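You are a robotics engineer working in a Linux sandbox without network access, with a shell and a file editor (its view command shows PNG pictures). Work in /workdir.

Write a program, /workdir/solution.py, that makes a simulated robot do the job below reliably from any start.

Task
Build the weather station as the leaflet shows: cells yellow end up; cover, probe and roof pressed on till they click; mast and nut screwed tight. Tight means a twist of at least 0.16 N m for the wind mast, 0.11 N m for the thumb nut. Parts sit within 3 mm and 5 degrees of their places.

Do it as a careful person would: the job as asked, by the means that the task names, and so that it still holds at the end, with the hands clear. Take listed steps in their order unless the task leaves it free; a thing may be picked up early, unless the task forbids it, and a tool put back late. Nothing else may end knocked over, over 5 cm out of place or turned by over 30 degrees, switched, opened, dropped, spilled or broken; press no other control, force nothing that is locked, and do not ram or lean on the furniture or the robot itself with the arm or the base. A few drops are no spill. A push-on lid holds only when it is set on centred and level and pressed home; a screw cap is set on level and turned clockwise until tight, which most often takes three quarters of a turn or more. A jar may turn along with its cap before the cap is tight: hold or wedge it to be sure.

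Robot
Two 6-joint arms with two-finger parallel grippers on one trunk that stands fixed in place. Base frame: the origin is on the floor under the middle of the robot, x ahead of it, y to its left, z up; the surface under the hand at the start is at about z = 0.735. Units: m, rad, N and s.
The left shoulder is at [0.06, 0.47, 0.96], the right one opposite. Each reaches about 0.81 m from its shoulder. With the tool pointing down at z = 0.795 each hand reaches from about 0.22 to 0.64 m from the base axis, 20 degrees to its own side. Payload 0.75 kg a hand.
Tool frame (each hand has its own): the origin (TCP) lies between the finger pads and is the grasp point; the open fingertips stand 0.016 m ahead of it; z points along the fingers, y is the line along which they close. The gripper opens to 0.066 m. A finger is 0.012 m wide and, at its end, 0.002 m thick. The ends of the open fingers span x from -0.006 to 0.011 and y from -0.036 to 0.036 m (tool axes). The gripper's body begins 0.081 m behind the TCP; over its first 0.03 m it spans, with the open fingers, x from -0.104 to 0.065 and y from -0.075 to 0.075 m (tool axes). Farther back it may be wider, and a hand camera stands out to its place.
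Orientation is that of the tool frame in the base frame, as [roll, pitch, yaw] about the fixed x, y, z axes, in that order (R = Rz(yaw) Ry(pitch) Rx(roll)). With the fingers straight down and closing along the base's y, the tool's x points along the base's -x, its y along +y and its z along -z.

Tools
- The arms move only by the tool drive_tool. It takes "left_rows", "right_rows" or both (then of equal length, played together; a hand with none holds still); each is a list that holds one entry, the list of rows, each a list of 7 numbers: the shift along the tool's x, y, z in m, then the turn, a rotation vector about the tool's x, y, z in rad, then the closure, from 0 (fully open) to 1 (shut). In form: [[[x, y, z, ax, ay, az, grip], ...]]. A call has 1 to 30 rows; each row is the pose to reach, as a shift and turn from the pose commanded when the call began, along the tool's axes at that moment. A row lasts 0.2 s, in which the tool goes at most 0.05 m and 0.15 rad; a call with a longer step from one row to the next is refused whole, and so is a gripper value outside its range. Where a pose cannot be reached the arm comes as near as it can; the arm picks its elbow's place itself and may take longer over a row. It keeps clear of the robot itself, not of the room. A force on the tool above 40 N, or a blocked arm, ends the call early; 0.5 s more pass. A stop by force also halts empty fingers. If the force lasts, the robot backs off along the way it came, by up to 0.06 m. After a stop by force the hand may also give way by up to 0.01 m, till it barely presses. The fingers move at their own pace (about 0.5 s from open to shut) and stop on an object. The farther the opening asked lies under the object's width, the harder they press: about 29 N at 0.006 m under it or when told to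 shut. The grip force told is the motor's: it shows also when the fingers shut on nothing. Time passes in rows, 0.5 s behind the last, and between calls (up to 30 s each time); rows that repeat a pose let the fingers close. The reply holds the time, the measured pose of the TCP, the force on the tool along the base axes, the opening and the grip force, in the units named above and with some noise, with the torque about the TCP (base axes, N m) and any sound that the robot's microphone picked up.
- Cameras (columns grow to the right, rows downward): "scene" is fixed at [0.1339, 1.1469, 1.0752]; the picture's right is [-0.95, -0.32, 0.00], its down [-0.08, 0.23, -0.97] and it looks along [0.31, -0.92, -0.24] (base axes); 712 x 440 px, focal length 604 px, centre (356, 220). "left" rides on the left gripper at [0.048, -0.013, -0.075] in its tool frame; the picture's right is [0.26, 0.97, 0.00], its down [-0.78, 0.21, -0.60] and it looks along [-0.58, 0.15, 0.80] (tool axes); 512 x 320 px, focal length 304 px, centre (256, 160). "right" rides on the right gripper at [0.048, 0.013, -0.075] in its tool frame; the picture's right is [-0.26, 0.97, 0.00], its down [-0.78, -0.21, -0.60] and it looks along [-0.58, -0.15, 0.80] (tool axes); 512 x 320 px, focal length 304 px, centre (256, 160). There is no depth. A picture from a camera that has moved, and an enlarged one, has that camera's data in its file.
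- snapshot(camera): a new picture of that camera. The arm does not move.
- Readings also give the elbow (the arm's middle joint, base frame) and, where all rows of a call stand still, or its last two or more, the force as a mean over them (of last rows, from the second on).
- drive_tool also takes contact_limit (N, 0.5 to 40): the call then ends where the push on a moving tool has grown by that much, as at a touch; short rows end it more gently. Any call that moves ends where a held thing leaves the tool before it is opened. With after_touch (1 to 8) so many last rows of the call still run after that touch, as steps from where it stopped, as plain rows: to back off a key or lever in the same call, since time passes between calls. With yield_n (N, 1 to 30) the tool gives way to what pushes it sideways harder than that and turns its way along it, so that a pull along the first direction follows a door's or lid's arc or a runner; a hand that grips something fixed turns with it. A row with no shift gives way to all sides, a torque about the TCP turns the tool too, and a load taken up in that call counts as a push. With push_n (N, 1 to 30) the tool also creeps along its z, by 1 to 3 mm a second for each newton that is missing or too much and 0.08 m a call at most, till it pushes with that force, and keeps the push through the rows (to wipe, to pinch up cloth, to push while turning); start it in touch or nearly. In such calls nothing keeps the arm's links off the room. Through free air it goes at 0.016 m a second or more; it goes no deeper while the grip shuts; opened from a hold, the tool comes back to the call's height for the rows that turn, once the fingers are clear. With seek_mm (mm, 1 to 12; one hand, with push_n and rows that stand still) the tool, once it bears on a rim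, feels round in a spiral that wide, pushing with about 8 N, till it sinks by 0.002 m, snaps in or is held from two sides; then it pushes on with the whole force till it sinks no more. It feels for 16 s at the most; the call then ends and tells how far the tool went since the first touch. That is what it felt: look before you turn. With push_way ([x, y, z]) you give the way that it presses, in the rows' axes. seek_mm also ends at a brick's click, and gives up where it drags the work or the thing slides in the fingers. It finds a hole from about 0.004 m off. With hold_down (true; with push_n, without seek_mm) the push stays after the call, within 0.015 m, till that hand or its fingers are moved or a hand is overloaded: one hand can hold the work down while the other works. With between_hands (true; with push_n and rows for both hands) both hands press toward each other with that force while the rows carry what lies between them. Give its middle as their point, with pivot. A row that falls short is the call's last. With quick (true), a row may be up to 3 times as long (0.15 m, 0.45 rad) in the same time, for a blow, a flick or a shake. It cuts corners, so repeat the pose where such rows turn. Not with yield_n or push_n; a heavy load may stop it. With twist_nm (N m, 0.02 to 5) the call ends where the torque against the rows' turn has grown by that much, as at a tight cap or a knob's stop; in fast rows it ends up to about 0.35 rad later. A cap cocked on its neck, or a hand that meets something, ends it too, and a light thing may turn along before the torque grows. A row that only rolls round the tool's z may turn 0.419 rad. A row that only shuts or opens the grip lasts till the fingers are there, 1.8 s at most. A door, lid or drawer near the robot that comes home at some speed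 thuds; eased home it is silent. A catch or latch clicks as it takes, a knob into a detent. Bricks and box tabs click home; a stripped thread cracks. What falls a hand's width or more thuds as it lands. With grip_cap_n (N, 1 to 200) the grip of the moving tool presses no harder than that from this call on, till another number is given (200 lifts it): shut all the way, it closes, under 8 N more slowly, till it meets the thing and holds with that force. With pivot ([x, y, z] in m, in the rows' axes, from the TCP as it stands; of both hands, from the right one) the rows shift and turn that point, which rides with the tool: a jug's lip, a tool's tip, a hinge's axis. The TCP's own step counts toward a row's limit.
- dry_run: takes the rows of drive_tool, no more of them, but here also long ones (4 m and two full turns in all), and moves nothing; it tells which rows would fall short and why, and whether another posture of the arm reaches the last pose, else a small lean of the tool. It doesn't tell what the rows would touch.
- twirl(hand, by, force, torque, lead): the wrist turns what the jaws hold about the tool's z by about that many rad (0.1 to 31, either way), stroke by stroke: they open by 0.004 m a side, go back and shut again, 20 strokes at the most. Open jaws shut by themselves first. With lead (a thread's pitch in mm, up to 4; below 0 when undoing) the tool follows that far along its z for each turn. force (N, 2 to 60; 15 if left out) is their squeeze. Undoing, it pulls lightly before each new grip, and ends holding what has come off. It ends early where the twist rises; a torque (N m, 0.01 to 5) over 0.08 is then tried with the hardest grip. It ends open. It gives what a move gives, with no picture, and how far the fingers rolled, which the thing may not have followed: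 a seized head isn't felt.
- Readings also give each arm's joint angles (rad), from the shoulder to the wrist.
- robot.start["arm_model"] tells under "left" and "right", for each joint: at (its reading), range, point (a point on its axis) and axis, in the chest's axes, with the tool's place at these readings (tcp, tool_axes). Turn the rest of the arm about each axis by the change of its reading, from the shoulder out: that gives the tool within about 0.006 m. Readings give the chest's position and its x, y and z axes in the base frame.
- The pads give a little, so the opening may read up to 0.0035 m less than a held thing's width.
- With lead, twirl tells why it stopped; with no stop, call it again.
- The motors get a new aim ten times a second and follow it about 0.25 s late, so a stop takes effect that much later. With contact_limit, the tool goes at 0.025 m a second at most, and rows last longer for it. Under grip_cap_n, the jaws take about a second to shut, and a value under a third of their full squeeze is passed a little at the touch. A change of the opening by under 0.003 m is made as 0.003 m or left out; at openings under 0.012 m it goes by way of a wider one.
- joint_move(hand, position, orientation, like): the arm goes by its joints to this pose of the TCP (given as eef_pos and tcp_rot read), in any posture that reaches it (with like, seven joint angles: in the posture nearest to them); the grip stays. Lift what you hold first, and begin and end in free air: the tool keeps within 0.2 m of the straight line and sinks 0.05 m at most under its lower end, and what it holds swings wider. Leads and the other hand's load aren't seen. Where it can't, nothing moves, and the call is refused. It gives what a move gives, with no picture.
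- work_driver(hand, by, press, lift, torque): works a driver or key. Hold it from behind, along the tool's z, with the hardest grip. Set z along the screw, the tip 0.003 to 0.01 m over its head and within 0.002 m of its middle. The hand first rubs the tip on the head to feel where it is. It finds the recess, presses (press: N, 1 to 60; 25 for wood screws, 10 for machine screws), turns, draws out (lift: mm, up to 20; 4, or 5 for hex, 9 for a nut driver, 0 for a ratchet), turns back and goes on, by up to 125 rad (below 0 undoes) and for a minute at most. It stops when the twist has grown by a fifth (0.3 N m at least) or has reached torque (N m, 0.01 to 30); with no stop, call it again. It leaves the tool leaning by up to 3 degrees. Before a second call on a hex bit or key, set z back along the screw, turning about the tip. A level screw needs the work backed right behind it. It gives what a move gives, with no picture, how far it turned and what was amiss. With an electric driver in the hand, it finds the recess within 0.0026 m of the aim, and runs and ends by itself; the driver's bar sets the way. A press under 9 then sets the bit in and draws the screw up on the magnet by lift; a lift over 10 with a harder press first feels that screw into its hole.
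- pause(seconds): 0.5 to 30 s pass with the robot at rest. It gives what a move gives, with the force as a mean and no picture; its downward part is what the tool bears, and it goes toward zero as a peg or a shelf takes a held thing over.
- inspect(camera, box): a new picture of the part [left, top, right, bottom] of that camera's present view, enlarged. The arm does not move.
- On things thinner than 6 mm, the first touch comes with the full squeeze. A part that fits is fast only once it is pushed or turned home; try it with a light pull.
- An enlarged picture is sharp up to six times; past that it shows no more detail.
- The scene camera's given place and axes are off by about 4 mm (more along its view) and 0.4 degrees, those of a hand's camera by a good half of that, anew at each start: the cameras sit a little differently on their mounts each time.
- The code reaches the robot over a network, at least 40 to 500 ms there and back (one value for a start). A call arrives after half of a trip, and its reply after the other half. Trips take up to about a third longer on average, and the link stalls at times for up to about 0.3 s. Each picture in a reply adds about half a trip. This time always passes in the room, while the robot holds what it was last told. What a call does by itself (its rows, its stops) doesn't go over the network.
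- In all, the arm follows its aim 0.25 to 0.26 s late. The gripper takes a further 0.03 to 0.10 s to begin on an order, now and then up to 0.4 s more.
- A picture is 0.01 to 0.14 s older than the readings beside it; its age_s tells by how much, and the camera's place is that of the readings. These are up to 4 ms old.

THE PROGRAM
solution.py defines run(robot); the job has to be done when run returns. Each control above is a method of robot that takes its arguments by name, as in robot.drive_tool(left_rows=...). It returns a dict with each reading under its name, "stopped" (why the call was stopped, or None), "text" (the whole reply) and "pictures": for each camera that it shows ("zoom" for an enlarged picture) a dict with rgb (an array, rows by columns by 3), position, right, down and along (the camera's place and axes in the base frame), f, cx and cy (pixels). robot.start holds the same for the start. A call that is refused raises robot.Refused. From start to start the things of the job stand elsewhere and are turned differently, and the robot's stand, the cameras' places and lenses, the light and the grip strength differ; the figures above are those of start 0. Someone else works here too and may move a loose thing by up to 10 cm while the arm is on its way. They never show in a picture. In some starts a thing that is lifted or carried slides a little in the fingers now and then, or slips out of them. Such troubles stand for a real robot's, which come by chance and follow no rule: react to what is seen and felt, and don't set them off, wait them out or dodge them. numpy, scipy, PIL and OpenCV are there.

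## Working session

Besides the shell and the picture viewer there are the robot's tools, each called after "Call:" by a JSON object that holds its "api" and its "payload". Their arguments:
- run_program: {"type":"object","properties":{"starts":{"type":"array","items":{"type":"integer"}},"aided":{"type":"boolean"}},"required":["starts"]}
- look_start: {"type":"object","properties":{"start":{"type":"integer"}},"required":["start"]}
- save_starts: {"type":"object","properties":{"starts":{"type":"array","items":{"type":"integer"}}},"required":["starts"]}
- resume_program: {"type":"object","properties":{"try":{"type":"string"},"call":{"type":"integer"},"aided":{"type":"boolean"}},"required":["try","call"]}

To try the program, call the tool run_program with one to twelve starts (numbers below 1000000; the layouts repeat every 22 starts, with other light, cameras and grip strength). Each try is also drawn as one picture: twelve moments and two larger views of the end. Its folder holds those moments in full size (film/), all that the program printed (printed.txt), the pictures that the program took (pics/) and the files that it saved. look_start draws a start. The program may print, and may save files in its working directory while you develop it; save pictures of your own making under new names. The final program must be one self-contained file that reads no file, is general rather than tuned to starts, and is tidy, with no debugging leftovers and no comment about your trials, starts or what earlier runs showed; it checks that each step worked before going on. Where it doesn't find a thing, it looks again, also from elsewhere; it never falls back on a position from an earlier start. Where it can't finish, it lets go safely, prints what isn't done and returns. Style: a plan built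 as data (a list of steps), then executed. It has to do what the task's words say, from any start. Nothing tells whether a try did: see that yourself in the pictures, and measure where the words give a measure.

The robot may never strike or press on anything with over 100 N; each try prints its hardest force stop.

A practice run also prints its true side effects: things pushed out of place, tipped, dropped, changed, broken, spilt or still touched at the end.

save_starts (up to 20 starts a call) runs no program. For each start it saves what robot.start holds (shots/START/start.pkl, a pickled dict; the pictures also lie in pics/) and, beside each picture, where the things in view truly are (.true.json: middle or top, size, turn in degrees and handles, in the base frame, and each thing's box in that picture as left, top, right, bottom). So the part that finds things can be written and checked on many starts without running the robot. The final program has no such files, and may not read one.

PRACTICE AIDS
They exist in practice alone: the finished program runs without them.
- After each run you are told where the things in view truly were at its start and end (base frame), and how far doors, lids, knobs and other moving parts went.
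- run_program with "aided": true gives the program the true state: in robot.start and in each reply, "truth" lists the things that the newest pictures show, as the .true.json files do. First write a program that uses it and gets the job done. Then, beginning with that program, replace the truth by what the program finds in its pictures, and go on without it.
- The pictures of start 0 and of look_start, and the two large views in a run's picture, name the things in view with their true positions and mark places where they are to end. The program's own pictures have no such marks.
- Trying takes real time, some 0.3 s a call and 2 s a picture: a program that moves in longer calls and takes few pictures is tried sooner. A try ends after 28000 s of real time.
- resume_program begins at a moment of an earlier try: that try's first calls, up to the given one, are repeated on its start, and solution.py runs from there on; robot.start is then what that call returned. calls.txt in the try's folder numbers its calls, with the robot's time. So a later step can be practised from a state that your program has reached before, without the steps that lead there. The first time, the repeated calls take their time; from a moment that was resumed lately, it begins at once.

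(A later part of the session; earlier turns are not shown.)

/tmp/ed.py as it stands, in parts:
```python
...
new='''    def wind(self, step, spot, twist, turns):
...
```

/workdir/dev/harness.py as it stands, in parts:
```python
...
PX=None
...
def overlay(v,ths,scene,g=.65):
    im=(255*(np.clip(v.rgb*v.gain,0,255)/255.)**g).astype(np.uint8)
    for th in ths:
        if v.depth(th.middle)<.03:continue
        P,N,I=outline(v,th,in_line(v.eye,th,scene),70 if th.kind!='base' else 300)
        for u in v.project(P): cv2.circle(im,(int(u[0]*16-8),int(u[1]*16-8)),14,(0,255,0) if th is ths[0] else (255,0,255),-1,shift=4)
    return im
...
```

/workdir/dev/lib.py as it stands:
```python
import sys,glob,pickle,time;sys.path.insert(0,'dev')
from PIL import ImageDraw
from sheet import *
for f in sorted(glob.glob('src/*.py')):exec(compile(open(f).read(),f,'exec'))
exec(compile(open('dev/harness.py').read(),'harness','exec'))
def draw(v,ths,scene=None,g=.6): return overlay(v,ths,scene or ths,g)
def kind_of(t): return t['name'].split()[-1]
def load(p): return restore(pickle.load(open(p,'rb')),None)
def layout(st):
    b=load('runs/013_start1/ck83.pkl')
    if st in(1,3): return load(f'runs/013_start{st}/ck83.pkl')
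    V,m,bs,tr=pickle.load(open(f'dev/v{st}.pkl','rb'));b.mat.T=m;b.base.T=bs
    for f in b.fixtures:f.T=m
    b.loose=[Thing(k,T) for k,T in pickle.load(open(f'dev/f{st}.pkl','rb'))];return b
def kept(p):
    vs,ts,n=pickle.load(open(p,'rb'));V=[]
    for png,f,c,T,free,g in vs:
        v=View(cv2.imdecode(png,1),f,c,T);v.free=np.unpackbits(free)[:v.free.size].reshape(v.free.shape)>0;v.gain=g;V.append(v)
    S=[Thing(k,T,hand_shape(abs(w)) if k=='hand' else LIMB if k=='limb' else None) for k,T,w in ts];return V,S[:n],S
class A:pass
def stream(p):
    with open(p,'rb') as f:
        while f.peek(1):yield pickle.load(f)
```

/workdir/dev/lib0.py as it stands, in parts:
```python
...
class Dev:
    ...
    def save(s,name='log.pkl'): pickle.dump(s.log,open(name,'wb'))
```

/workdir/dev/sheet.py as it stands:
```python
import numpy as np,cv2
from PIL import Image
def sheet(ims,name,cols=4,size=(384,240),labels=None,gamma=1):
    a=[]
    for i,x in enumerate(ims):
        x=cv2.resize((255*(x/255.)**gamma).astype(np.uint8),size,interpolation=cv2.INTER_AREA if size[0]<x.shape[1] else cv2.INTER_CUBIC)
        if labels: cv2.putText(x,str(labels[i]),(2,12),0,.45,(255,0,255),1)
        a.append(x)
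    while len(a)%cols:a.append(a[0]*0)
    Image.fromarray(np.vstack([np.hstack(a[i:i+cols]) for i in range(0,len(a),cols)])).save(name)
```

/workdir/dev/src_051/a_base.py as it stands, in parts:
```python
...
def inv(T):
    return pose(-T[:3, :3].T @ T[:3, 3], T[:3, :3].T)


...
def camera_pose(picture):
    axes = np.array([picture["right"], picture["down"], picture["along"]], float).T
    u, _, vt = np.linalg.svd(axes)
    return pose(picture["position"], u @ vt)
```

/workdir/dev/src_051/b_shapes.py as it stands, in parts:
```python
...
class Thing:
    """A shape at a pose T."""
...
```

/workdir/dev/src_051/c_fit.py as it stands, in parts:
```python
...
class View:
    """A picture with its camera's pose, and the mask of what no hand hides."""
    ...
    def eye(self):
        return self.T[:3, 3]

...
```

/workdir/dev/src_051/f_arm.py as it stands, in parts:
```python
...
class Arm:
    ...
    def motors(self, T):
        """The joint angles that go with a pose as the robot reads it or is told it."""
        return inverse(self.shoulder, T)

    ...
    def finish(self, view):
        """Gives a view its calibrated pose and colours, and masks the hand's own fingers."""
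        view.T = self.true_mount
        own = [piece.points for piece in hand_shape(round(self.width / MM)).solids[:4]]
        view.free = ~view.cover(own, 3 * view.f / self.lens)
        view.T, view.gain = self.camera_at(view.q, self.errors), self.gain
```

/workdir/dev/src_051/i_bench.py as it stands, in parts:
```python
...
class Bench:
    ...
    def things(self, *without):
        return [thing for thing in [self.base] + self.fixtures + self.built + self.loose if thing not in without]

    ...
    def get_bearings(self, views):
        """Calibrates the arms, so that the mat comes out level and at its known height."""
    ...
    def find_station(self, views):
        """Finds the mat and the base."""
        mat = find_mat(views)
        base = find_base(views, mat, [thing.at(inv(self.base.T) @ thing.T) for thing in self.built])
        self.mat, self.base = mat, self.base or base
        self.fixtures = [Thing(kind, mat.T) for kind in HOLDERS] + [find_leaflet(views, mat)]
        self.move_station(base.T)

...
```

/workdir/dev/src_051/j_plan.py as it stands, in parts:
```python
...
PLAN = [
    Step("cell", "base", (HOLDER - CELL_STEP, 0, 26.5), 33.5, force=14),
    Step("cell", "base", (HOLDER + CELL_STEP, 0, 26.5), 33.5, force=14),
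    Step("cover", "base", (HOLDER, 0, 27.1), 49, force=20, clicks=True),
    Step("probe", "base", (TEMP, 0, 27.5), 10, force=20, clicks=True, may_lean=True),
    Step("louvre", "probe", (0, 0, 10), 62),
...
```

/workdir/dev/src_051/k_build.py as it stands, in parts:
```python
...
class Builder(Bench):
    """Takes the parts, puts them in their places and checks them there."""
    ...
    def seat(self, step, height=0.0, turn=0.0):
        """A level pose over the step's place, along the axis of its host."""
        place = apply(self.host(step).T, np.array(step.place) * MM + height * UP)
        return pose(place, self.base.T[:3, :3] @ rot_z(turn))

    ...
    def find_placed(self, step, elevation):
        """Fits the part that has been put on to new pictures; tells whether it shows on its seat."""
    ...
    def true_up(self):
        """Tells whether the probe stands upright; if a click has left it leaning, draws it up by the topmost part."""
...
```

Call:
{"api": "run_program", "payload": {"starts": [142,143,144,145,146,147,148,149,150,151,152,153]}}

```text
start 142: the program ran to its end; ended at 3004 s after 1223 calls; force stops 0; side effects: none; picture: runs/051_start142/film.png
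truly, at the start (base frame, m): penlight cell middle [0.63, 0.208, 0.769], turned 166.0 degrees; penlight cell middle [0.497, 0.249, 0.769], turned -55.0 degrees; shield louvre middle [0.397, 0.054, 0.75], turned -128.0 degrees; shield louvre middle [0.387, 0.336, 0.75], turned 178.0 degrees; shield louvre middle [0.384, 0.205, 0.749], turned 98.0 degrees; shield louvre middle [0.643, 0.132, 0.75], turned -127.0 degrees; rain tube middle [0.465, 0.037, 0.779], turned -10.0 degrees; rain funnel middle [0.451, -0.294, 0.76], turned 67.0 degrees; cup rotor middle [0.637, -0.362, 0.759], turned 162.0 degrees; spacer ring middle [0.53, -0.345, 0.748], turned -74.0 degrees; wind vane middle [0.645, -0.126, 0.764], turned -90.0 degrees; cell cover middle [0.453, 0.518, 0.749], turned -97.0 degrees; temperature probe middle [0.63, 0.265, 0.786], turned -90.0 degrees; shield roof middle [0.593, 0.517, 0.744], turned 14.0 degrees; wind mast middle [0.54, -0.175, 0.834], turned -90.0 degrees; thumb nut middle [0.529, -0.292, 0.752], turned 70.0 degrees
truly, at the end (base frame, m): shield louvre middle [0.541, 0.16, 0.801], turned -111.0 degrees; shield louvre middle [0.541, 0.159, 0.814], turned -20.0 degrees; shield louvre middle [0.541, 0.16, 0.788], turned 164.0 degrees; shield louvre middle [0.541, 0.159, 0.827], turned -136.0 degrees; rain tube middle [0.539, -0.06, 0.805], turned -37.0 degrees; rain funnel middle [0.539, -0.06, 0.845], turned -30.0 degrees; cup rotor middle [0.533, 0.003, 0.885], turned -117.0 degrees; spacer ring middle [0.54, 0.015, 0.904], turned -130.0 degrees; wind vane middle [0.538, 0.009, 0.928], turned -101.0 degrees; cell cover middle [0.54, 0.085, 0.798], turned 90.0 degrees; shield roof middle [0.541, 0.16, 0.844], turned -85.0 degrees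; wind mast middle [0.54, 0.015, 0.856], turned 4.0 degrees; thumb nut middle [0.54, 0.015, 0.941], turned -177.0 degrees
The weather station is built.

start 143: the program ran to its end; ended at 2967 s after 1318 calls; force stops 0; side effects: none; picture: runs/051_start143/film.png
truly, at the start (base frame, m): penlight cell middle [0.432, 0.306, 0.76], turned 115.0 degrees; penlight cell middle [0.632, 0.331, 0.769], turned 140.0 degrees; shield louvre middle [0.451, 0.132, 0.75], turned -104.0 degrees; shield louvre middle [0.394, 0.391, 0.741], turned 12.0 degrees; shield louvre middle [0.518, 0.446, 0.75], turned 124.0 degrees; shield louvre middle [0.584, 0.254, 0.75], turned -24.0 degrees; rain tube middle [0.493, -0.117, 0.779], turned 79.0 degrees; rain funnel middle [0.541, -0.417, 0.753], turned -15.0 degrees; cup rotor middle [0.665, -0.346, 0.759], turned 174.0 degrees; spacer ring middle [0.576, -0.241, 0.748], turned -15.0 degrees; wind vane middle [0.699, -0.191, 0.764], turned 66.0 degrees; cell cover middle [0.73, 0.42, 0.758], turned 139.0 degrees; temperature probe middle [0.68, 0.265, 0.786], turned -90.0 degrees; shield roof middle [0.622, 0.497, 0.75], turned -140.0 degrees; wind mast middle [0.59, -0.175, 0.834], turned -90.0 degrees; thumb nut middle [0.486, -0.24, 0.752], turned 91.0 degrees
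truly, at the end (base frame, m): shield louvre middle [0.59, 0.16, 0.801], turned -42.0 degrees; shield louvre middle [0.591, 0.16, 0.827], turned 100.0 degrees; shield louvre middle [0.591, 0.16, 0.814], turned -156.0 degrees; shield louvre middle [0.591, 0.16, 0.788], turned -18.0 degrees; rain tube middle [0.582, -0.059, 0.805], turned 123.0 degrees; rain funnel middle [0.582, -0.059, 0.845], turned 105.0 degrees; cup rotor middle [0.575, 0.024, 0.885], turned 144.0 degrees; spacer ring middle [0.585, 0.016, 0.904], turned -40.0 degrees; wind vane middle [0.589, 0.019, 0.928], turned 40.0 degrees; cell cover middle [0.588, 0.086, 0.798], turned 88.0 degrees; shield roof middle [0.591, 0.161, 0.844], turned 97.0 degrees; wind mast middle [0.585, 0.016, 0.856], turned -120.0 degrees; thumb nut middle [0.585, 0.016, 0.941], turned 177.0 degrees
The weather station is built.

start 144: the program ran to its end; ended at 3232 s after 1377 calls; force stops 0; side effects: none; picture: runs/051_start144/film.png
truly, at the start (base frame, m): penlight cell middle [0.506, 0.321, 0.769], turned -69.0 degrees; penlight cell middle [0.635, 0.478, 0.769], turned -152.0 degrees; shield louvre middle [0.408, 0.141, 0.75], turned -139.0 degrees; shield louvre middle [0.409, 0.41, 0.75], turned 91.0 degrees; shield louvre middle [0.385, 0.029, 0.749], turned 107.0 degrees; shield louvre middle [0.563, 0.346, 0.75], turned 100.0 degrees; rain tube middle [0.396, -0.13, 0.779], turned 155.0 degrees; rain funnel middle [0.58, -0.231, 0.76], turned -85.0 degrees; cup rotor middle [0.625, -0.36, 0.759], turned -104.0 degrees; spacer ring middle [0.523, -0.275, 0.748], turned 39.0 degrees; wind vane middle [0.645, -0.126, 0.764], turned -90.0 degrees; cell cover middle [0.639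, 0.204, 0.758], turned 49.0 degrees; temperature probe middle [0.63, 0.265, 0.786], turned -90.0 degrees; shield roof middle [0.472, 0.519, 0.744], turned 8.0 degrees; wind mast middle [0.54, -0.175, 0.834], turned -90.0 degrees; thumb nut middle [0.453, -0.041, 0.752], turned -130.0 degrees
truly, at the end (base frame, m): shield louvre middle [0.541, 0.16, 0.788], turned 90.0 degrees; shield louvre middle [0.541, 0.16, 0.827], turned -38.0 degrees; shield louvre middle [0.541, 0.159, 0.814], turned -149.0 degrees; shield louvre middle [0.541, 0.159, 0.801], turned 12.0 degrees; rain tube middle [0.538, -0.06, 0.805], turned 69.0 degrees; rain funnel middle [0.538, -0.06, 0.845], turned -104.0 degrees; cup rotor middle [0.549, 0.007, 0.885], turned -36.0 degrees; spacer ring middle [0.538, 0.015, 0.904], turned -24.0 degrees; wind vane middle [0.537, 0.009, 0.928], turned -108.0 degrees; cell cover middle [0.54, 0.085, 0.798], turned 90.0 degrees; shield roof middle [0.541, 0.16, 0.844], turned 99.0 degrees; wind mast middle [0.538, 0.015, 0.856], turned -122.0 degrees; thumb nut middle [0.538, 0.015, 0.941], turned -76.0 degrees
louvre: the louvre is not where it was
The weather station is built.

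start 145: the program ran to its end; ended at 3528 s after 1471 calls; force stops 0; side effects: none; picture: runs/051_start145/film.png
truly, at the start (base frame, m): penlight cell middle [0.662, 0.328, 0.769], turned 26.0 degrees; penlight cell middle [0.588, 0.547, 0.76], turned 76.0 degrees; shield louvre middle [0.641, 0.186, 0.75], turned 29.0 degrees; shield louvre middle [0.295, 0.473, 0.741], turned 114.0 degrees; shield louvre middle [0.388, 0.064, 0.75], turned 2.0 degrees; shield louvre middle [0.448, 0.232, 0.75], turned -32.0 degrees; rain tube middle [0.432, -0.068, 0.779], turned -113.0 degrees; rain funnel middle [0.357, -0.178, 0.753], turned 15.0 degrees; cup rotor middle [0.579, -0.346, 0.756], turned -107.0 degrees; spacer ring middle [0.59, -0.148, 0.748], turned 177.0 degrees; wind vane middle [0.645, -0.076, 0.764], turned -90.0 degrees; cell cover middle [0.54, 0.345, 0.758], turned -62.0 degrees; temperature probe middle [0.63, 0.315, 0.786], turned -90.0 degrees; shield roof middle [0.44, 0.57, 0.744], turned 78.0 degrees; wind mast middle [0.54, -0.125, 0.834], turned -90.0 degrees; thumb nut middle [0.508, -0.228, 0.752], turned 67.0 degrees
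truly, at the end (base frame, m): shield louvre middle [0.541, 0.209, 0.801], turned 15.0 degrees; shield louvre middle [0.541, 0.21, 0.827], turned -90.0 degrees; shield louvre middle [0.541, 0.209, 0.814], turned 144.0 degrees; shield louvre middle [0.541, 0.209, 0.788], turned 112.0 degrees; rain tube middle [0.532, -0.01, 0.805], turned -69.0 degrees; rain funnel middle [0.532, -0.01, 0.845], turned -162.0 degrees; cup rotor middle [0.547, 0.07, 0.885], turned 23.0 degrees; spacer ring middle [0.535, 0.065, 0.904], turned 154.0 degrees; wind vane middle [0.534, 0.059, 0.928], turned -99.0 degrees; cell cover middle [0.538, 0.135, 0.798], turned 88.0 degrees; shield roof middle [0.541, 0.21, 0.844], turned -157.0 degrees; wind mast middle [0.535, 0.065, 0.856], turned -121.0 degrees; thumb nut middle [0.535, 0.065, 0.941], turned 165.0 degrees
The weather station is built.

start 146: the program ran to its end; ended at 3226 s after 1369 calls; force stops 0; side effects: none; picture: runs/051_start146/film.png
truly, at the start (base frame, m): penlight cell middle [0.357, 0.191, 0.742], turned 90.0 degrees; penlight cell middle [0.569, 0.26, 0.769], turned -165.0 degrees; shield louvre middle [0.404, -0.103, 0.75], turned -93.0 degrees; shield louvre middle [0.323, 0.267, 0.741], turned -68.0 degrees; shield louvre middle [0.584, 0.324, 0.75], turned 129.0 degrees; shield louvre middle [0.578, 0.417, 0.741], turned -179.0 degrees; rain tube middle [0.428, -0.229, 0.779], turned 134.0 degrees; rain funnel middle [0.429, -0.296, 0.76], turned 10.0 degrees; cup rotor middle [0.618, -0.442, 0.759], turned 45.0 degrees; spacer ring middle [0.483, -0.393, 0.748], turned -156.0 degrees; wind vane middle [0.645, -0.226, 0.764], turned -90.0 degrees; cell cover middle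 [0.701, 0.26, 0.756], turned 96.0 degrees; temperature probe middle [0.63, 0.165, 0.786], turned -90.0 degrees; shield roof middle [0.453, 0.194, 0.753], turned 156.0 degrees; wind mast middle [0.54, -0.275, 0.834], turned -90.0 degrees; thumb nut middle [0.455, -0.472, 0.752], turned 157.0 degrees
truly, at the end (base frame, m): shield louvre middle [0.541, 0.059, 0.788], turned -86.0 degrees; shield louvre middle [0.541, 0.059, 0.814], turned 46.0 degrees; shield louvre middle [0.541, 0.059, 0.801], turned 23.0 degrees; shield louvre middle [0.541, 0.059, 0.827], turned -147.0 degrees; rain tube middle [0.541, -0.161, 0.805], turned 14.0 degrees; rain funnel middle [0.541, -0.161, 0.845], turned -105.0 degrees; cup rotor middle [0.553, -0.09, 0.885], turned -14.0 degrees; spacer ring middle [0.54, -0.086, 0.904], turned 133.0 degrees; wind vane middle [0.541, -0.092, 0.928], turned -81.0 degrees; cell cover middle [0.54, -0.016, 0.798], turned 90.0 degrees; shield roof middle [0.54, 0.059, 0.844], turned -132.0 degrees; wind mast middle [0.54, -0.086, 0.856], turned -137.0 degrees; thumb nut middle [0.54, -0.086, 0.941], turned 128.0 degrees
louvre: the louvre is not where it was
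The weather station is built.

start 147: the program ran to its end; ended at 3715 s after 1591 calls; force stops 0; side effects: none; picture: runs/051_start147/film.png
truly, at the start (base frame, m): penlight cell middle [0.522, 0.187, 0.769], turned 76.0 degrees; penlight cell middle [0.6, 0.498, 0.76], turned 84.0 degrees; shield louvre middle [0.605, 0.403, 0.75], turned 90.0 degrees; shield louvre middle [0.474, 0.33, 0.75], turned 106.0 degrees; shield louvre middle [0.467, 0.111, 0.75], turned -36.0 degrees; shield louvre middle [0.745, 0.476, 0.749], turned 135.0 degrees; rain tube middle [0.62, -0.263, 0.779], turned 65.0 degrees; rain funnel middle [0.475, -0.234, 0.76], turned -71.0 degrees; cup rotor middle [0.726, -0.348, 0.759], turned -85.0 degrees; spacer ring middle [0.476, -0.333, 0.748], turned 152.0 degrees; wind vane middle [0.453, -0.062, 0.764], turned -12.0 degrees; cell cover middle [0.562, 0.282, 0.758], turned 151.0 degrees; temperature probe middle [0.68, 0.265, 0.786], turned -90.0 degrees; shield roof middle [0.535, 0.477, 0.753], turned -168.0 degrees; wind mast middle [0.59, -0.175, 0.834], turned -90.0 degrees; thumb nut middle [0.597, -0.419, 0.743], turned 135.0 degrees
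truly, at the end (base frame, m): shield louvre middle [0.591, 0.161, 0.814], turned 35.0 degrees; shield louvre middle [0.591, 0.161, 0.801], turned -161.0 degrees; shield louvre middle [0.59, 0.161, 0.788], turned -108.0 degrees; shield louvre middle [0.591, 0.161, 0.827], turned 43.0 degrees; rain tube middle [0.585, -0.059, 0.805], turned 32.0 degrees; rain funnel middle [0.586, -0.059, 0.845], turned 11.0 degrees; cup rotor middle [0.584, 0.003, 0.885], turned -101.0 degrees; spacer ring middle [0.587, 0.016, 0.904], turned 106.0 degrees; wind vane middle [0.592, 0.013, 0.928], turned -34.0 degrees; cell cover middle [0.588, 0.086, 0.798], turned 89.0 degrees; shield roof middle [0.59, 0.161, 0.845], turned -172.0 degrees; wind mast middle [0.587, 0.016, 0.856], turned -111.0 degrees; thumb nut middle [0.587, 0.016, 0.941], turned 136.0 degrees
roof: the roof does not show in its place
The weather station is built.

start 148: the program ran to its end; ended at 3541 s after 1513 calls; force stops 0; side effects: none; picture: runs/051_start148/film.png
truly, at the start (base frame, m): penlight cell middle [0.529, 0.261, 0.769], turned 137.0 degrees; penlight cell middle [0.538, 0.357, 0.769], turned 121.0 degrees; shield louvre middle [0.626, 0.334, 0.75], turned -175.0 degrees; shield louvre middle [0.478, 0.336, 0.75], turned -82.0 degrees; shield louvre middle [0.498, -0.007, 0.75], turned 18.0 degrees; shield louvre middle [0.629, 0.235, 0.75], turned -175.0 degrees; rain tube middle [0.461, 0.096, 0.779], turned 95.0 degrees; rain funnel middle [0.456, -0.115, 0.76], turned -63.0 degrees; cup rotor middle [0.745, -0.42, 0.759], turned -56.0 degrees; spacer ring middle [0.507, -0.334, 0.748], turned 69.0 degrees; wind vane middle [0.695, -0.176, 0.764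], turned -90.0 degrees; cell cover middle [0.738, 0.453, 0.754], turned 72.0 degrees; temperature probe middle [0.68, 0.215, 0.786], turned -90.0 degrees; shield roof middle [0.627, 0.455, 0.749], turned 12.0 degrees; wind mast middle [0.59, -0.225, 0.834], turned -90.0 degrees; thumb nut middle [0.465, -0.407, 0.752], turned 135.0 degrees
truly, at the end (base frame, m): shield louvre middle [0.592, 0.111, 0.814], turned -164.0 degrees; shield louvre middle [0.592, 0.111, 0.827], turned 38.0 degrees; shield louvre middle [0.592, 0.111, 0.801], turned 38.0 degrees; shield louvre middle [0.592, 0.111, 0.788], turned 113.0 degrees; rain tube middle [0.592, -0.109, 0.805], turned 48.0 degrees; rain funnel middle [0.592, -0.109, 0.845], turned -131.0 degrees; cup rotor middle [0.596, -0.047, 0.885], turned -71.0 degrees; spacer ring middle [0.592, -0.035, 0.904], turned 22.0 degrees; wind vane middle [0.589, -0.039, 0.928], turned -117.0 degrees; cell cover middle [0.591, 0.036, 0.798], turned 90.0 degrees; shield roof middle [0.592, 0.111, 0.844], turned 14.0 degrees; wind mast middle [0.591, -0.034, 0.856], turned -143.0 degrees; thumb nut middle [0.591, -0.034, 0.941], turned 67.0 degrees
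roof: the roof is not where it was
The weather station is built.

start 149: the program ran to its end; ended at 3123 s after 1284 calls; force stops 0; side effects: none; picture: runs/051_start149/film.png
truly, at the start (base frame, m): penlight cell middle [0.475, 0.082, 0.769], turned -12.0 degrees; penlight cell middle [0.418, 0.329, 0.769], turned -119.0 degrees; shield louvre middle [0.511, 0.482, 0.75], turned -66.0 degrees; shield louvre middle [0.403, 0.405, 0.75], turned 124.0 degrees; shield louvre middle [0.559, 0.387, 0.75], turned 104.0 degrees; shield louvre middle [0.392, 0.165, 0.75], turned -113.0 degrees; rain tube middle [0.396, -0.085, 0.779], turned -164.0 degrees; rain funnel middle [0.553, -0.407, 0.751], turned 82.0 degrees; cup rotor middle [0.678, -0.367, 0.759], turned -49.0 degrees; spacer ring middle [0.602, -0.215, 0.748], turned -94.0 degrees; wind vane middle [0.645, -0.126, 0.764], turned -90.0 degrees; cell cover middle [0.439, 0.236, 0.758], turned -153.0 degrees; temperature probe middle [0.63, 0.265, 0.786], turned -90.0 degrees; shield roof middle [0.638, 0.568, 0.744], turned -178.0 degrees; wind mast middle [0.54, -0.175, 0.834], turned -90.0 degrees; thumb nut middle [0.459, -0.298, 0.752], turned -121.0 degrees
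truly, at the end (base frame, m): shield louvre middle [0.542, 0.16, 0.827], turned 155.0 degrees; shield louvre middle [0.542, 0.16, 0.814], turned -37.0 degrees; shield louvre middle [0.542, 0.16, 0.801], turned 16.0 degrees; shield louvre middle [0.542, 0.16, 0.788], turned -68.0 degrees; rain tube middle [0.538, -0.059, 0.805], turned -101.0 degrees; rain funnel middle [0.538, -0.059, 0.845], turned 43.0 degrees; cup rotor middle [0.549, 0.006, 0.885], turned -41.0 degrees; spacer ring middle [0.539, 0.016, 0.904], turned -104.0 degrees; wind vane middle [0.538, 0.01, 0.928], turned -102.0 degrees; cell cover middle [0.54, 0.085, 0.798], turned 89.0 degrees; shield roof middle [0.542, 0.16, 0.845], turned 128.0 degrees; wind mast middle [0.539, 0.015, 0.856], turned -112.0 degrees; thumb nut middle [0.539, 0.015, 0.941], turned -158.0 degrees
The weather station is built.

start 150: the program ran to its end; ended at 3102 s after 1227 calls; force stops 0; side effects: none; picture: runs/051_start150/film.png
truly, at the start (base frame, m): penlight cell middle [0.392, 0.2, 0.769], turned -52.0 degrees; penlight cell middle [0.653, 0.507, 0.742], turned 0.0 degrees; shield louvre middle [0.493, 0.354, 0.75], turned 2.0 degrees; shield louvre middle [0.284, 0.359, 0.741], turned 32.0 degrees; shield louvre middle [0.435, 0.116, 0.75], turned 173.0 degrees; shield louvre middle [0.579, 0.348, 0.75], turned -101.0 degrees; rain tube middle [0.354, -0.019, 0.752], turned 85.0 degrees; rain funnel middle [0.445, -0.25, 0.76], turned -90.0 degrees; cup rotor middle [0.67, -0.326, 0.759], turned -122.0 degrees; spacer ring middle [0.59, -0.21, 0.748], turned 18.0 degrees; wind vane middle [0.645, -0.126, 0.764], turned -90.0 degrees; cell cover middle [0.555, 0.274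, 0.758], turned -88.0 degrees; temperature probe middle [0.63, 0.265, 0.786], turned -90.0 degrees; shield roof middle [0.487, 0.484, 0.753], turned 30.0 degrees; wind mast middle [0.54, -0.175, 0.834], turned -90.0 degrees; thumb nut middle [0.517, -0.415, 0.743], turned 9.0 degrees
truly, at the end (base frame, m): shield louvre middle [0.541, 0.158, 0.814], turned -126.0 degrees; shield louvre middle [0.541, 0.158, 0.827], turned 171.0 degrees; shield louvre middle [0.541, 0.158, 0.788], turned 70.0 degrees; shield louvre middle [0.541, 0.158, 0.801], turned 161.0 degrees; rain tube middle [0.538, -0.061, 0.805], turned -179.0 degrees; rain funnel middle [0.538, -0.061, 0.845], turned 25.0 degrees; cup rotor middle [0.531, 0.003, 0.885], turned -126.0 degrees; spacer ring middle [0.539, 0.013, 0.904], turned -33.0 degrees; wind vane middle [0.537, 0.007, 0.928], turned -103.0 degrees; cell cover middle [0.54, 0.083, 0.798], turned 89.0 degrees; shield roof middle [0.541, 0.158, 0.844], turned -143.0 degrees; wind mast middle [0.539, 0.013, 0.856], turned -99.0 degrees; thumb nut middle [0.539, 0.013, 0.941], turned -20.0 degrees
The weather station is built.

start 151: the program ran to its end; ended at 3046 s after 1276 calls; force stops 0; side effects: none; picture: runs/051_start151/film.png
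truly, at the start (base frame, m): penlight cell middle [0.392, 0.277, 0.769], turned -47.0 degrees; penlight cell middle [0.666, 0.429, 0.769], turned -165.0 degrees; shield louvre middle [0.395, 0.11, 0.75], turned 84.0 degrees; shield louvre middle [0.447, 0.414, 0.75], turned -95.0 degrees; shield louvre middle [0.684, 0.371, 0.75], turned -115.0 degrees; shield louvre middle [0.383, 0.204, 0.749], turned 145.0 degrees; rain tube middle [0.509, -0.27, 0.779], turned -5.0 degrees; rain funnel middle [0.403, -0.08, 0.76], turned 10.0 degrees; cup rotor middle [0.697, -0.339, 0.759], turned -23.0 degrees; spacer ring middle [0.491, -0.139, 0.748], turned 139.0 degrees; wind vane middle [0.645, -0.126, 0.764], turned -90.0 degrees; cell cover middle [0.468, 0.205, 0.758], turned 94.0 degrees; temperature probe middle [0.63, 0.265, 0.786], turned -90.0 degrees; shield roof middle [0.53, 0.519, 0.744], turned -114.0 degrees; wind mast middle [0.54, -0.175, 0.834], turned -90.0 degrees; thumb nut middle [0.42, -0.374, 0.752], turned -2.0 degrees
truly, at the end (base frame, m): shield louvre middle [0.541, 0.159, 0.788], turned 121.0 degrees; shield louvre middle [0.541, 0.159, 0.827], turned 11.0 degrees; shield louvre middle [0.541, 0.159, 0.814], turned 150.0 degrees; shield louvre middle [0.541, 0.159, 0.801], turned -157.0 degrees; rain tube middle [0.541, -0.06, 0.805], turned -72.0 degrees; rain funnel middle [0.54, -0.06, 0.845], turned 79.0 degrees; cup rotor middle [0.552, 0.022, 0.885], turned 34.0 degrees; spacer ring middle [0.541, 0.015, 0.904], turned -154.0 degrees; wind vane middle [0.537, 0.009, 0.928], turned -121.0 degrees; cell cover middle [0.541, 0.084, 0.798], turned 90.0 degrees; shield roof middle [0.541, 0.159, 0.844], turned -12.0 degrees; wind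 mast middle [0.541, 0.014, 0.856], turned -120.0 degrees; thumb nut middle [0.541, 0.014, 0.941], turned -113.0 degrees
The weather station is built.

start 152: the program ran to its end; ended at 4095 s after 1558 calls; force stops 0; side effects: none; picture: runs/051_start152/film.png
truly, at the start (base frame, m): penlight cell middle [0.418, 0.201, 0.769], turned 148.0 degrees; penlight cell middle [0.576, 0.334, 0.769], turned 89.0 degrees; shield louvre middle [0.642, -0.062, 0.75], turned -8.0 degrees; shield louvre middle [0.443, 0.376, 0.75], turned -49.0 degrees; shield louvre middle [0.553, 0.418, 0.741], turned 41.0 degrees; shield louvre middle [0.519, 0.192, 0.75], turned 82.0 degrees; rain tube middle [0.394, -0.299, 0.779], turned -94.0 degrees; rain funnel middle [0.504, -0.349, 0.76], turned -100.0 degrees; cup rotor middle [0.522, -0.494, 0.756], turned 160.0 degrees; spacer ring middle [0.434, -0.352, 0.748], turned 65.0 degrees; wind vane middle [0.645, -0.226, 0.764], turned -90.0 degrees; cell cover middle [0.686, 0.29, 0.758], turned -25.0 degrees; temperature probe middle [0.63, 0.165, 0.786], turned -90.0 degrees; shield roof middle [0.45, 0.099, 0.753], turned -92.0 degrees; wind mast middle [0.54, -0.275, 0.834], turned -90.0 degrees; thumb nut middle [0.395, -0.245, 0.752], turned 176.0 degrees
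truly, at the end (base frame, m): shield louvre middle [0.538, 0.062, 0.801], turned -120.0 degrees; shield louvre middle [0.538, 0.062, 0.814], turned 47.0 degrees; shield louvre middle [0.538, 0.062, 0.827], turned 117.0 degrees; shield louvre middle [0.538, 0.062, 0.788], turned -18.0 degrees; rain tube middle [0.543, -0.158, 0.805], turned 37.0 degrees; rain funnel middle [0.543, -0.157, 0.845], turned 167.0 degrees; cup rotor middle [0.538, -0.096, 0.885], turned -103.0 degrees; spacer ring middle [0.541, -0.083, 0.904], turned -27.0 degrees; wind vane middle [0.54, -0.089, 0.928], turned -91.0 degrees; cell cover middle [0.539, -0.013, 0.798], turned 91.0 degrees; shield roof middle [0.537, 0.062, 0.845], turned -132.0 degrees; wind mast middle [0.541, -0.083, 0.856], turned -128.0 degrees; thumb nut middle [0.541, -0.083, 0.941], turned -43.0 degrees
The weather station is built.

start 153: the program ran to its end; ended at 3120 s after 1319 calls; force stops 0; side effects: none; picture: runs/051_start153/film.png
truly, at the start (base frame, m): penlight cell middle [0.644, 0.167, 0.769], turned -1.0 degrees; penlight cell middle [0.471, 0.245, 0.769], turned -95.0 degrees; shield louvre middle [0.679, 0.269, 0.75], turned 87.0 degrees; shield louvre middle [0.413, 0.434, 0.749], turned -155.0 degrees; shield louvre middle [0.409, 0.093, 0.75], turned 150.0 degrees; shield louvre middle [0.55, 0.26, 0.75], turned 157.0 degrees; rain tube middle [0.587, -0.469, 0.77], turned 72.0 degrees; rain funnel middle [0.499, -0.298, 0.76], turned 103.0 degrees; cup rotor middle [0.393, -0.483, 0.75], turned -91.0 degrees; spacer ring middle [0.411, -0.28, 0.748], turned -114.0 degrees; wind vane middle [0.681, -0.303, 0.764], turned 168.0 degrees; cell cover middle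 [0.38, 0.264, 0.756], turned -106.0 degrees; temperature probe middle [0.63, 0.215, 0.786], turned -90.0 degrees; shield roof middle [0.52, 0.465, 0.744], turned 68.0 degrees; wind mast middle [0.54, -0.225, 0.834], turned -90.0 degrees; thumb nut middle [0.444, -0.178, 0.752], turned -46.0 degrees
truly, at the end (base frame, m): shield louvre middle [0.54, 0.11, 0.814], turned 19.0 degrees; shield louvre middle [0.54, 0.11, 0.827], turned 55.0 degrees; shield louvre middle [0.54, 0.11, 0.788], turned 177.0 degrees; shield louvre middle [0.54, 0.109, 0.801], turned 177.0 degrees; rain tube middle [0.54, -0.11, 0.805], turned 62.0 degrees; rain funnel middle [0.54, -0.11, 0.845], turned 24.0 degrees; cup rotor middle [0.531, -0.044, 0.885], turned -137.0 degrees; spacer ring middle [0.541, -0.035, 0.904], turned 122.0 degrees; wind vane middle [0.536, -0.031, 0.928], turned 135.0 degrees; cell cover middle [0.541, 0.035, 0.798], turned 91.0 degrees; shield roof middle [0.541, 0.11, 0.845], turned -78.0 degrees; wind mast middle [0.54, -0.035, 0.856], turned -106.0 degrees; thumb nut middle [0.54, -0.035, 0.941], turned -93.0 degrees
rotor: the rotor is not where it was
The weather station is built.
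```

View /workdir/runs/051_start147/film.png

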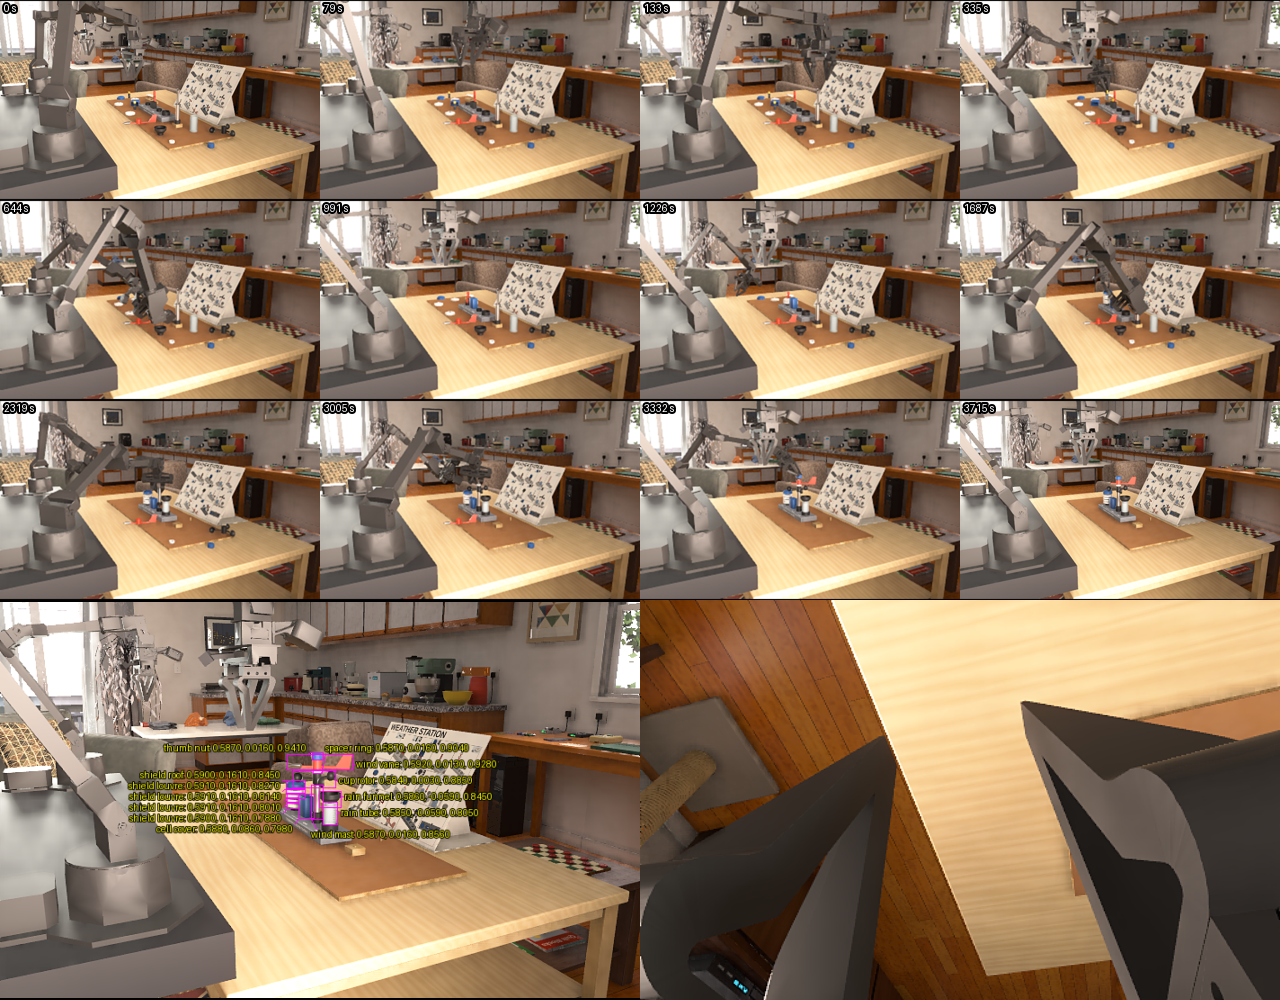

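```bash
cd /workdir; ls runs/051_start147 runs/051_start147/film; ls runs/051_start147/pics | wc -l; ls runs/051_start147/pics | sed -n '80,110p'; head -c 1500 runs/051_start147/calls.txt; echo; grep -il "thud" runs/051*/calls.txt; grep -c "" runs/051_start147/calls.txt; cat runs/051_start147/printed.txt
```

```text
runs/051_start147:
calls.txt
film
film.png
pics
printed.txt
solution.py

runs/051_start147/film:
00_0s.png
01_79s.png
02_133s.png
03_335s.png
04_644s.png
05_991s.png
06_1226s.png
07_1687s.png
08_2319s.png
09_3005s.png
10_3332s.png
11_3715s.png
684
1000_zoom.png
1004_right.json
1004_right.png
100_right.json
100_right.png
1011_zoom.json
1011_zoom.png
1015_zoom.json
1015_zoom.png
1016_right.json
1016_right.png
102_right.json
102_right.png
1034_zoom.json
1034_zoom.png
1037_zoom.json
1037_zoom.png
1041_left.json
1041_left.png
1048_left.json
1048_left.png
104_right.json
104_right.png
1051_left.json
1051_left.png
1054_left.json
1054_left.png
1057_left.json
1057_left.png
1062_left.json
1062_left.png
1 3.2 s drive_tool
2 4.2 s joint_move
3 7.7 s drive_tool
4 8.6 s joint_move
5 9.6 s drive_tool
6 11.4 s drive_tool
7 11.6 s snapshot
8 14.3 s drive_tool
9 14.5 s snapshot
10 17.4 s drive_tool
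11 17.6 s snapshot
12 20.9 s drive_tool
13 21.1 s snapshot
14 24.4 s drive_tool
15 24.6 s snapshot
16 28.3 s drive_tool
17 28.5 s snapshot
18 31.2 s drive_tool
19 31.4 s snapshot
20 33.5 s drive_tool
21 33.6 s snapshot
22 36.8 s drive_tool
23 36.9 s snapshot
24 41.0 s drive_tool
25 41.2 s snapshot
26 43.9 s drive_tool
27 44.1 s snapshot
28 46.8 s drive_tool
29 46.9 s snapshot
30 50.2 s drive_tool
31 50.4 s snapshot
32 52.5 s drive_tool
33 52.6 s snapshot
34 55.0 s drive_tool
35 55.1 s snapshot
36 57.0 s drive_tool
37 57.2 s snapshot
38 59.4 s drive_tool
39 59.5 s snapshot
40 61.9 s drive_tool
41 62.1 s snapshot
42 64.8 s drive_tool
43 65.0 s snapshot
44 68.5 s drive_tool
45 68.7 s snapshot
46 72.8 s drive_tool
47 73.8 s drive_tool
48 75.7 s drive_tool
49 75.8 s snapshot
50 78.6 s drive_tool
51 78.7 s snapshot
52 81.8 s drive_tool
53 82.0 s snapshot
54 85.1 s drive_tool
55 85.3 s snapshot
56 88.6 s drive_tool
57 88.8 s snapshot
58 92.5 s drive_tool
59 92.7 s snapshot
60 95.5 s drive_tool
61 95.6 s snapshot
62 97.5 s drive_tool
63 97.7 s snapshot
64 100.6 s drive_tool
65 100.8 s snapshot
66 104.9 s drive_tool
67 105.1 s snapshot
68 107.8 s drive_tool
69 108.0 s snapshot
70 110.9 s drive_tool
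71 111.0 s snapshot
72 114.5 s drive_tool
73 114.7 s snapshot
74 116.8 s drive_tool
75 117.0 s snap
1591
roof: the roof does not show in its place
The weather station is built.
```

```bash
cd /workdir && cat > dev/zs.py <<'E'
# zs.py run from to  -> contact sheet of pictures
import sys,glob,os
from PIL import Image,ImageDraw
r,a,b=sys.argv[1],int(sys.argv[2]),int(sys.argv[3]);pat=sys.argv[4] if len(sys.argv)>4 else 'zoom'
fs=sorted([(int(os.path.basename(f).split('_')[0]),f) for f in glob.glob(f'runs/{r}/pics/*{pat}.png')])
fs=[x for x in fs if a<=x[0]<=b];print([n for n,_ in fs])
W,H,C=320,200,5
S=Image.new('RGB',(W*C,H*((len(fs)+C-1)//C)))
for i,(n,f) in enumerate(fs):
    im=Image.open(f).convert('RGB').resize((W,H));ImageDraw.Draw(im).text((3,3),str(n),fill='yellow');S.paste(im,(W*(i%C),H*(i//C)))
S.save('dev/zs.png')
E
python3 dev/zs.py 051_start147 655 900
```

```text
[655, 658, 671, 676, 705, 708, 710, 714, 716, 719, 731, 734, 761, 764, 766, 769, 787, 790, 792, 795, 799, 802, 893, 896, 898]
```

View /workdir/dev/zs.png

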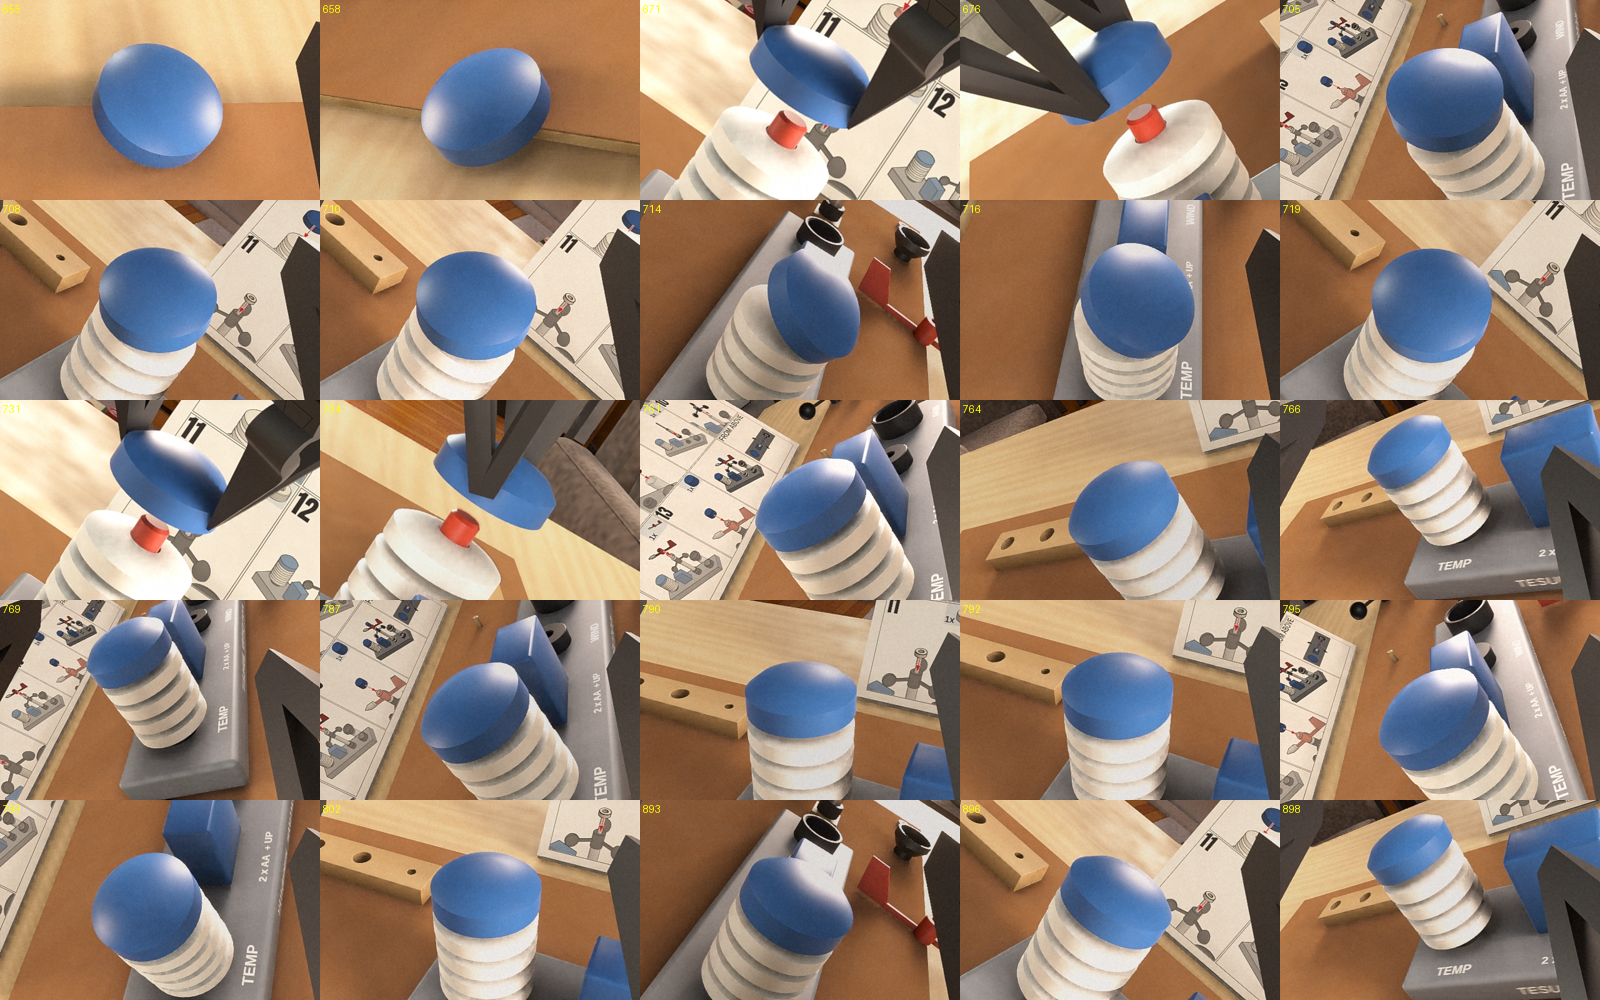

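Call:
{"api": "save_starts", "payload": {"starts": [147]}}

```text
shots/147: start.pkl, pics/000_scene.true.json, pics/000_right.true.json, pics/000_left.true.json
```

```bash
cd /workdir && cat runs/051_start147/pics/787_zoom.json; echo; cat runs/051_start147/pics/*7_left.json | head -20; ls runs/051_start147/pics | sort -n | head -8; grep -l "stuck" dev/*.py; cat $(grep -l "stuck.*'wb'" dev/*.py); ls -t dev/*.txt dev/*.log 2>/dev/null | head
```

```text
{"position": [0.4945, 0.3098, 0.9508], "right": [-0.8669, -0.1126, -0.4857], "down": [0.3043, 0.6521, -0.6943], "along": [0.3949, -0.7496, -0.531], "f": 736.4, "cx": 259.6, "cy": 169.7, "age_s": 0.043}
{"position": [0.5002, 0.0121, 0.8826], "right": [-0.0381, 0.9893, -0.1413], "down": [0.1502, 0.1454, 0.9779], "along": [0.9879, 0.0161, -0.1541], "f": 303.8, "cx": 256.0, "cy": 160.0, "age_s": 0.034}{"position": [0.5119, 0.0691, 0.9953], "right": [0.5932, 0.7935, -0.1357], "down": [0.176, 0.0366, 0.9837], "along": [0.7855, -0.6074, -0.1179], "f": 303.8, "cx": 256.0, "cy": 160.0, "age_s": 0.026}{"position": [0.643, 0.4426, 0.833], "right": [-0.3888, 0.9119, -0.1317], "down": [0.2742, 0.2511, 0.9283], "along": [0.8796, 0.3249, -0.3477], "f": 303.8, "cx": 256.0, "cy": 160.0, "age_s": 0.036}{"position": [0.5245, 0.1779, 0.9302], "right": [0.19, 0.9811, -0.0366], "down": [0.555, -0.0766, 0.8283], "along": [0.8098, -0.1777, -0.5591], "f": 303.8, "cx": 256.0, "cy": 160.0, "age_s": 0.023}{"position": [0.3576, 0.0835, 1.1308], "right": [-0.4397, 0.8945, 0.0804], "down": [0.5243, 0.183, 0.8316], "along": [0.7292, 0.4078, -0.5495], "f": 303.8, "cx": 256.0, "cy": 160.0, "age_s": 0.039}000_left.json
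000_left.png
000_right.json
000_right.png
000_scene.json
000_scene.png
008_left.json
008_left.png
dev/e50.py
dev/e54.py
dev/final_051.py
# sample mover acts, keep the benches on which no clearing is found
exec(open('dev/sim.py').read())
rng=np.random.default_rng(int(sys.argv[1]));out=[];n=0
for run in sys.argv[3:]:
    b=sim(run);b0=copy.copy(b);T0={id(t):t.T for t in b.loose};all_=list(b.loose)
    early=[t for t in b.loose if b.foreseen(t.kind).pick_cost(t)>AWKWARD]
    for _ in range(int(sys.argv[2])):
        for t in all_: t.T=T0[id(t)]
        t=rng.choice([t for t in all_ if not at_home(t,b.mat)])
        if t in early: f=b.imagined()
        else:
            f=b.foreseen(t.kind)
            f.loose=[u for u in f.loose if u not in early and u is not t]+[t]
        P=t.T
        for _ in range(200):
            a=rng.uniform(0,7);t.T=shifted(P,rng.uniform(.05,.1)*np.array([math.cos(a),math.sin(a),0]))
            t.T[2,3]-=heights_over_ground(apply(t.T,t.shape.points),b.mat).min()
            if not on_edge(t,b.mat) and all(overlap(t,o)<-10*MM for o in f.things(t)):break
        else: continue
        n+=1;c=f.pick_cost(t);r=min(norm((t.middle-a.shoulder)[:2]) for a in b.arms)
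        if c==math.inf:
            w=f.best_clearing(t)
            print(run,t.kind,P[:2,3].round(3),'->',t.middle[:2].round(3),f'r={r:.3f} base',b.base.T[:2,3].round(2),'STUCK' if w.cost==math.inf else f'cleared {w.cost:.1f} {[u.kind for u in w.blockers]} {w.socket}',flush=True)
            if w.cost==math.inf: out.append((run,[(u.kind,u.T.copy()) for u in f.built],[(u.kind,u.T.copy()) for u in f.loose if u is not t],(t.kind,t.T.copy())))
print('acts',n,'stuck',len(out));pickle.dump(out,open(f'dev/stuck{sys.argv[1]}.pkl','wb'))
```

```bash
cd /workdir && export OMP_NUM_THREADS=1 OPENBLAS_NUM_THREADS=1 && cat > dev/e61.py <<'E'
exec(open('dev/lib.py').read())
import json
R='runs/051_start147'
class Rb:
    start=pickle.load(open('shots/147/start.pkl','rb'));Refused=KeyError
b=Builder(Rb)
def view(n,arm):
    f=glob.glob(f'{R}/pics/{n:03d}_*.json')[0];p=json.load(open(f));p['rgb']=np.array(Image.open(f[:-4]+'png').convert('RGB'))
    q=arm.motors(camera_pose(p)@inv(arm.given_mount));v=View(p['rgb'],p['f'],(p['cx'],p['cy']),np.eye(4),arm,q);arm.finish(v);return v
fs=sorted((int(os.path.basename(f)[:3]),f) for f in glob.glob(R+'/pics/0??_*.json') if '000_' not in f)[:40]
V=[view(n,b.arms['right' in f]) for n,f in fs]
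b.get_bearings(V)
fs=sorted((int(os.path.basename(f)[:3]),f) for f in glob.glob(R+'/pics/8??_*.json') if 'zoom' not in f)
V=[view(n,b.arms['right' in f]) for n,f in fs];print(len(V))
b.find_station(V)
for s in PLAN[:9]: b.built.append(Thing(s.part,b.seat(s)))
b.placed=b.built[-1];b.fast=True;step=PLAN[8];L=b.arms[0]
import os;os.chdir('/tmp');PX=None
R='/workdir/'+R
def keep(tag,views,ths,scene): ims.append(np.hstack([overlay(v,ths,scene) for v in views]))
ims=[]
for pair in [(761,764),(787,790),(792,795),(799,802),(893,896)]:
    b.close_views=lambda *a:([view(n,L) for n in pair],b.things())
    print(pair,b.find_placed(step,0));b.placed.T=b.seat(step)
Image.fromarray(np.vstack(ims)).save('/workdir/dev/zs.png')
for pair in [(766,769),(898,901)]:
    b.close_views=lambda *a:([view(n,L) for n in pair],b.things());b.passes=99;b.true_up();b.placed.T=b.seat(step)
E
ls runs/051_start147/pics/90*zoom.png; python3 dev/e61.py
```

```text
runs/051_start147/pics/901_zoom.png
runs/051_start147/pics/904_zoom.png
runs/051_start147/pics/907_zoom.pngTraceback (most recent call last):
  File "/workdir/dev/e61.py", line 10, in <module>
    fs=sorted((int(os.path.basename(f)[:3]),f) for f in glob.glob(R+'/pics/0??_*.json') if '000_' not in f)[:40]
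       ~~~~~~^^^^^^^^^^^^^^^^^^^^^^^^^^^^^^^^^^^^^^^^^^^^^^^^^^^^^^^^^^^^^^^^^^^^^^^^^^^^^^^^^^^^^^^^^^^^^^
  File "/workdir/dev/e61.py", line 10, in <genexpr>
    fs=sorted((int(os.path.basename(f)[:3]),f) for f in glob.glob(R+'/pics/0??_*.json') if '000_' not in f)[:40]
                   ^^
NameError: name 'os' is not defined. Did you forget to import 'os'?
```

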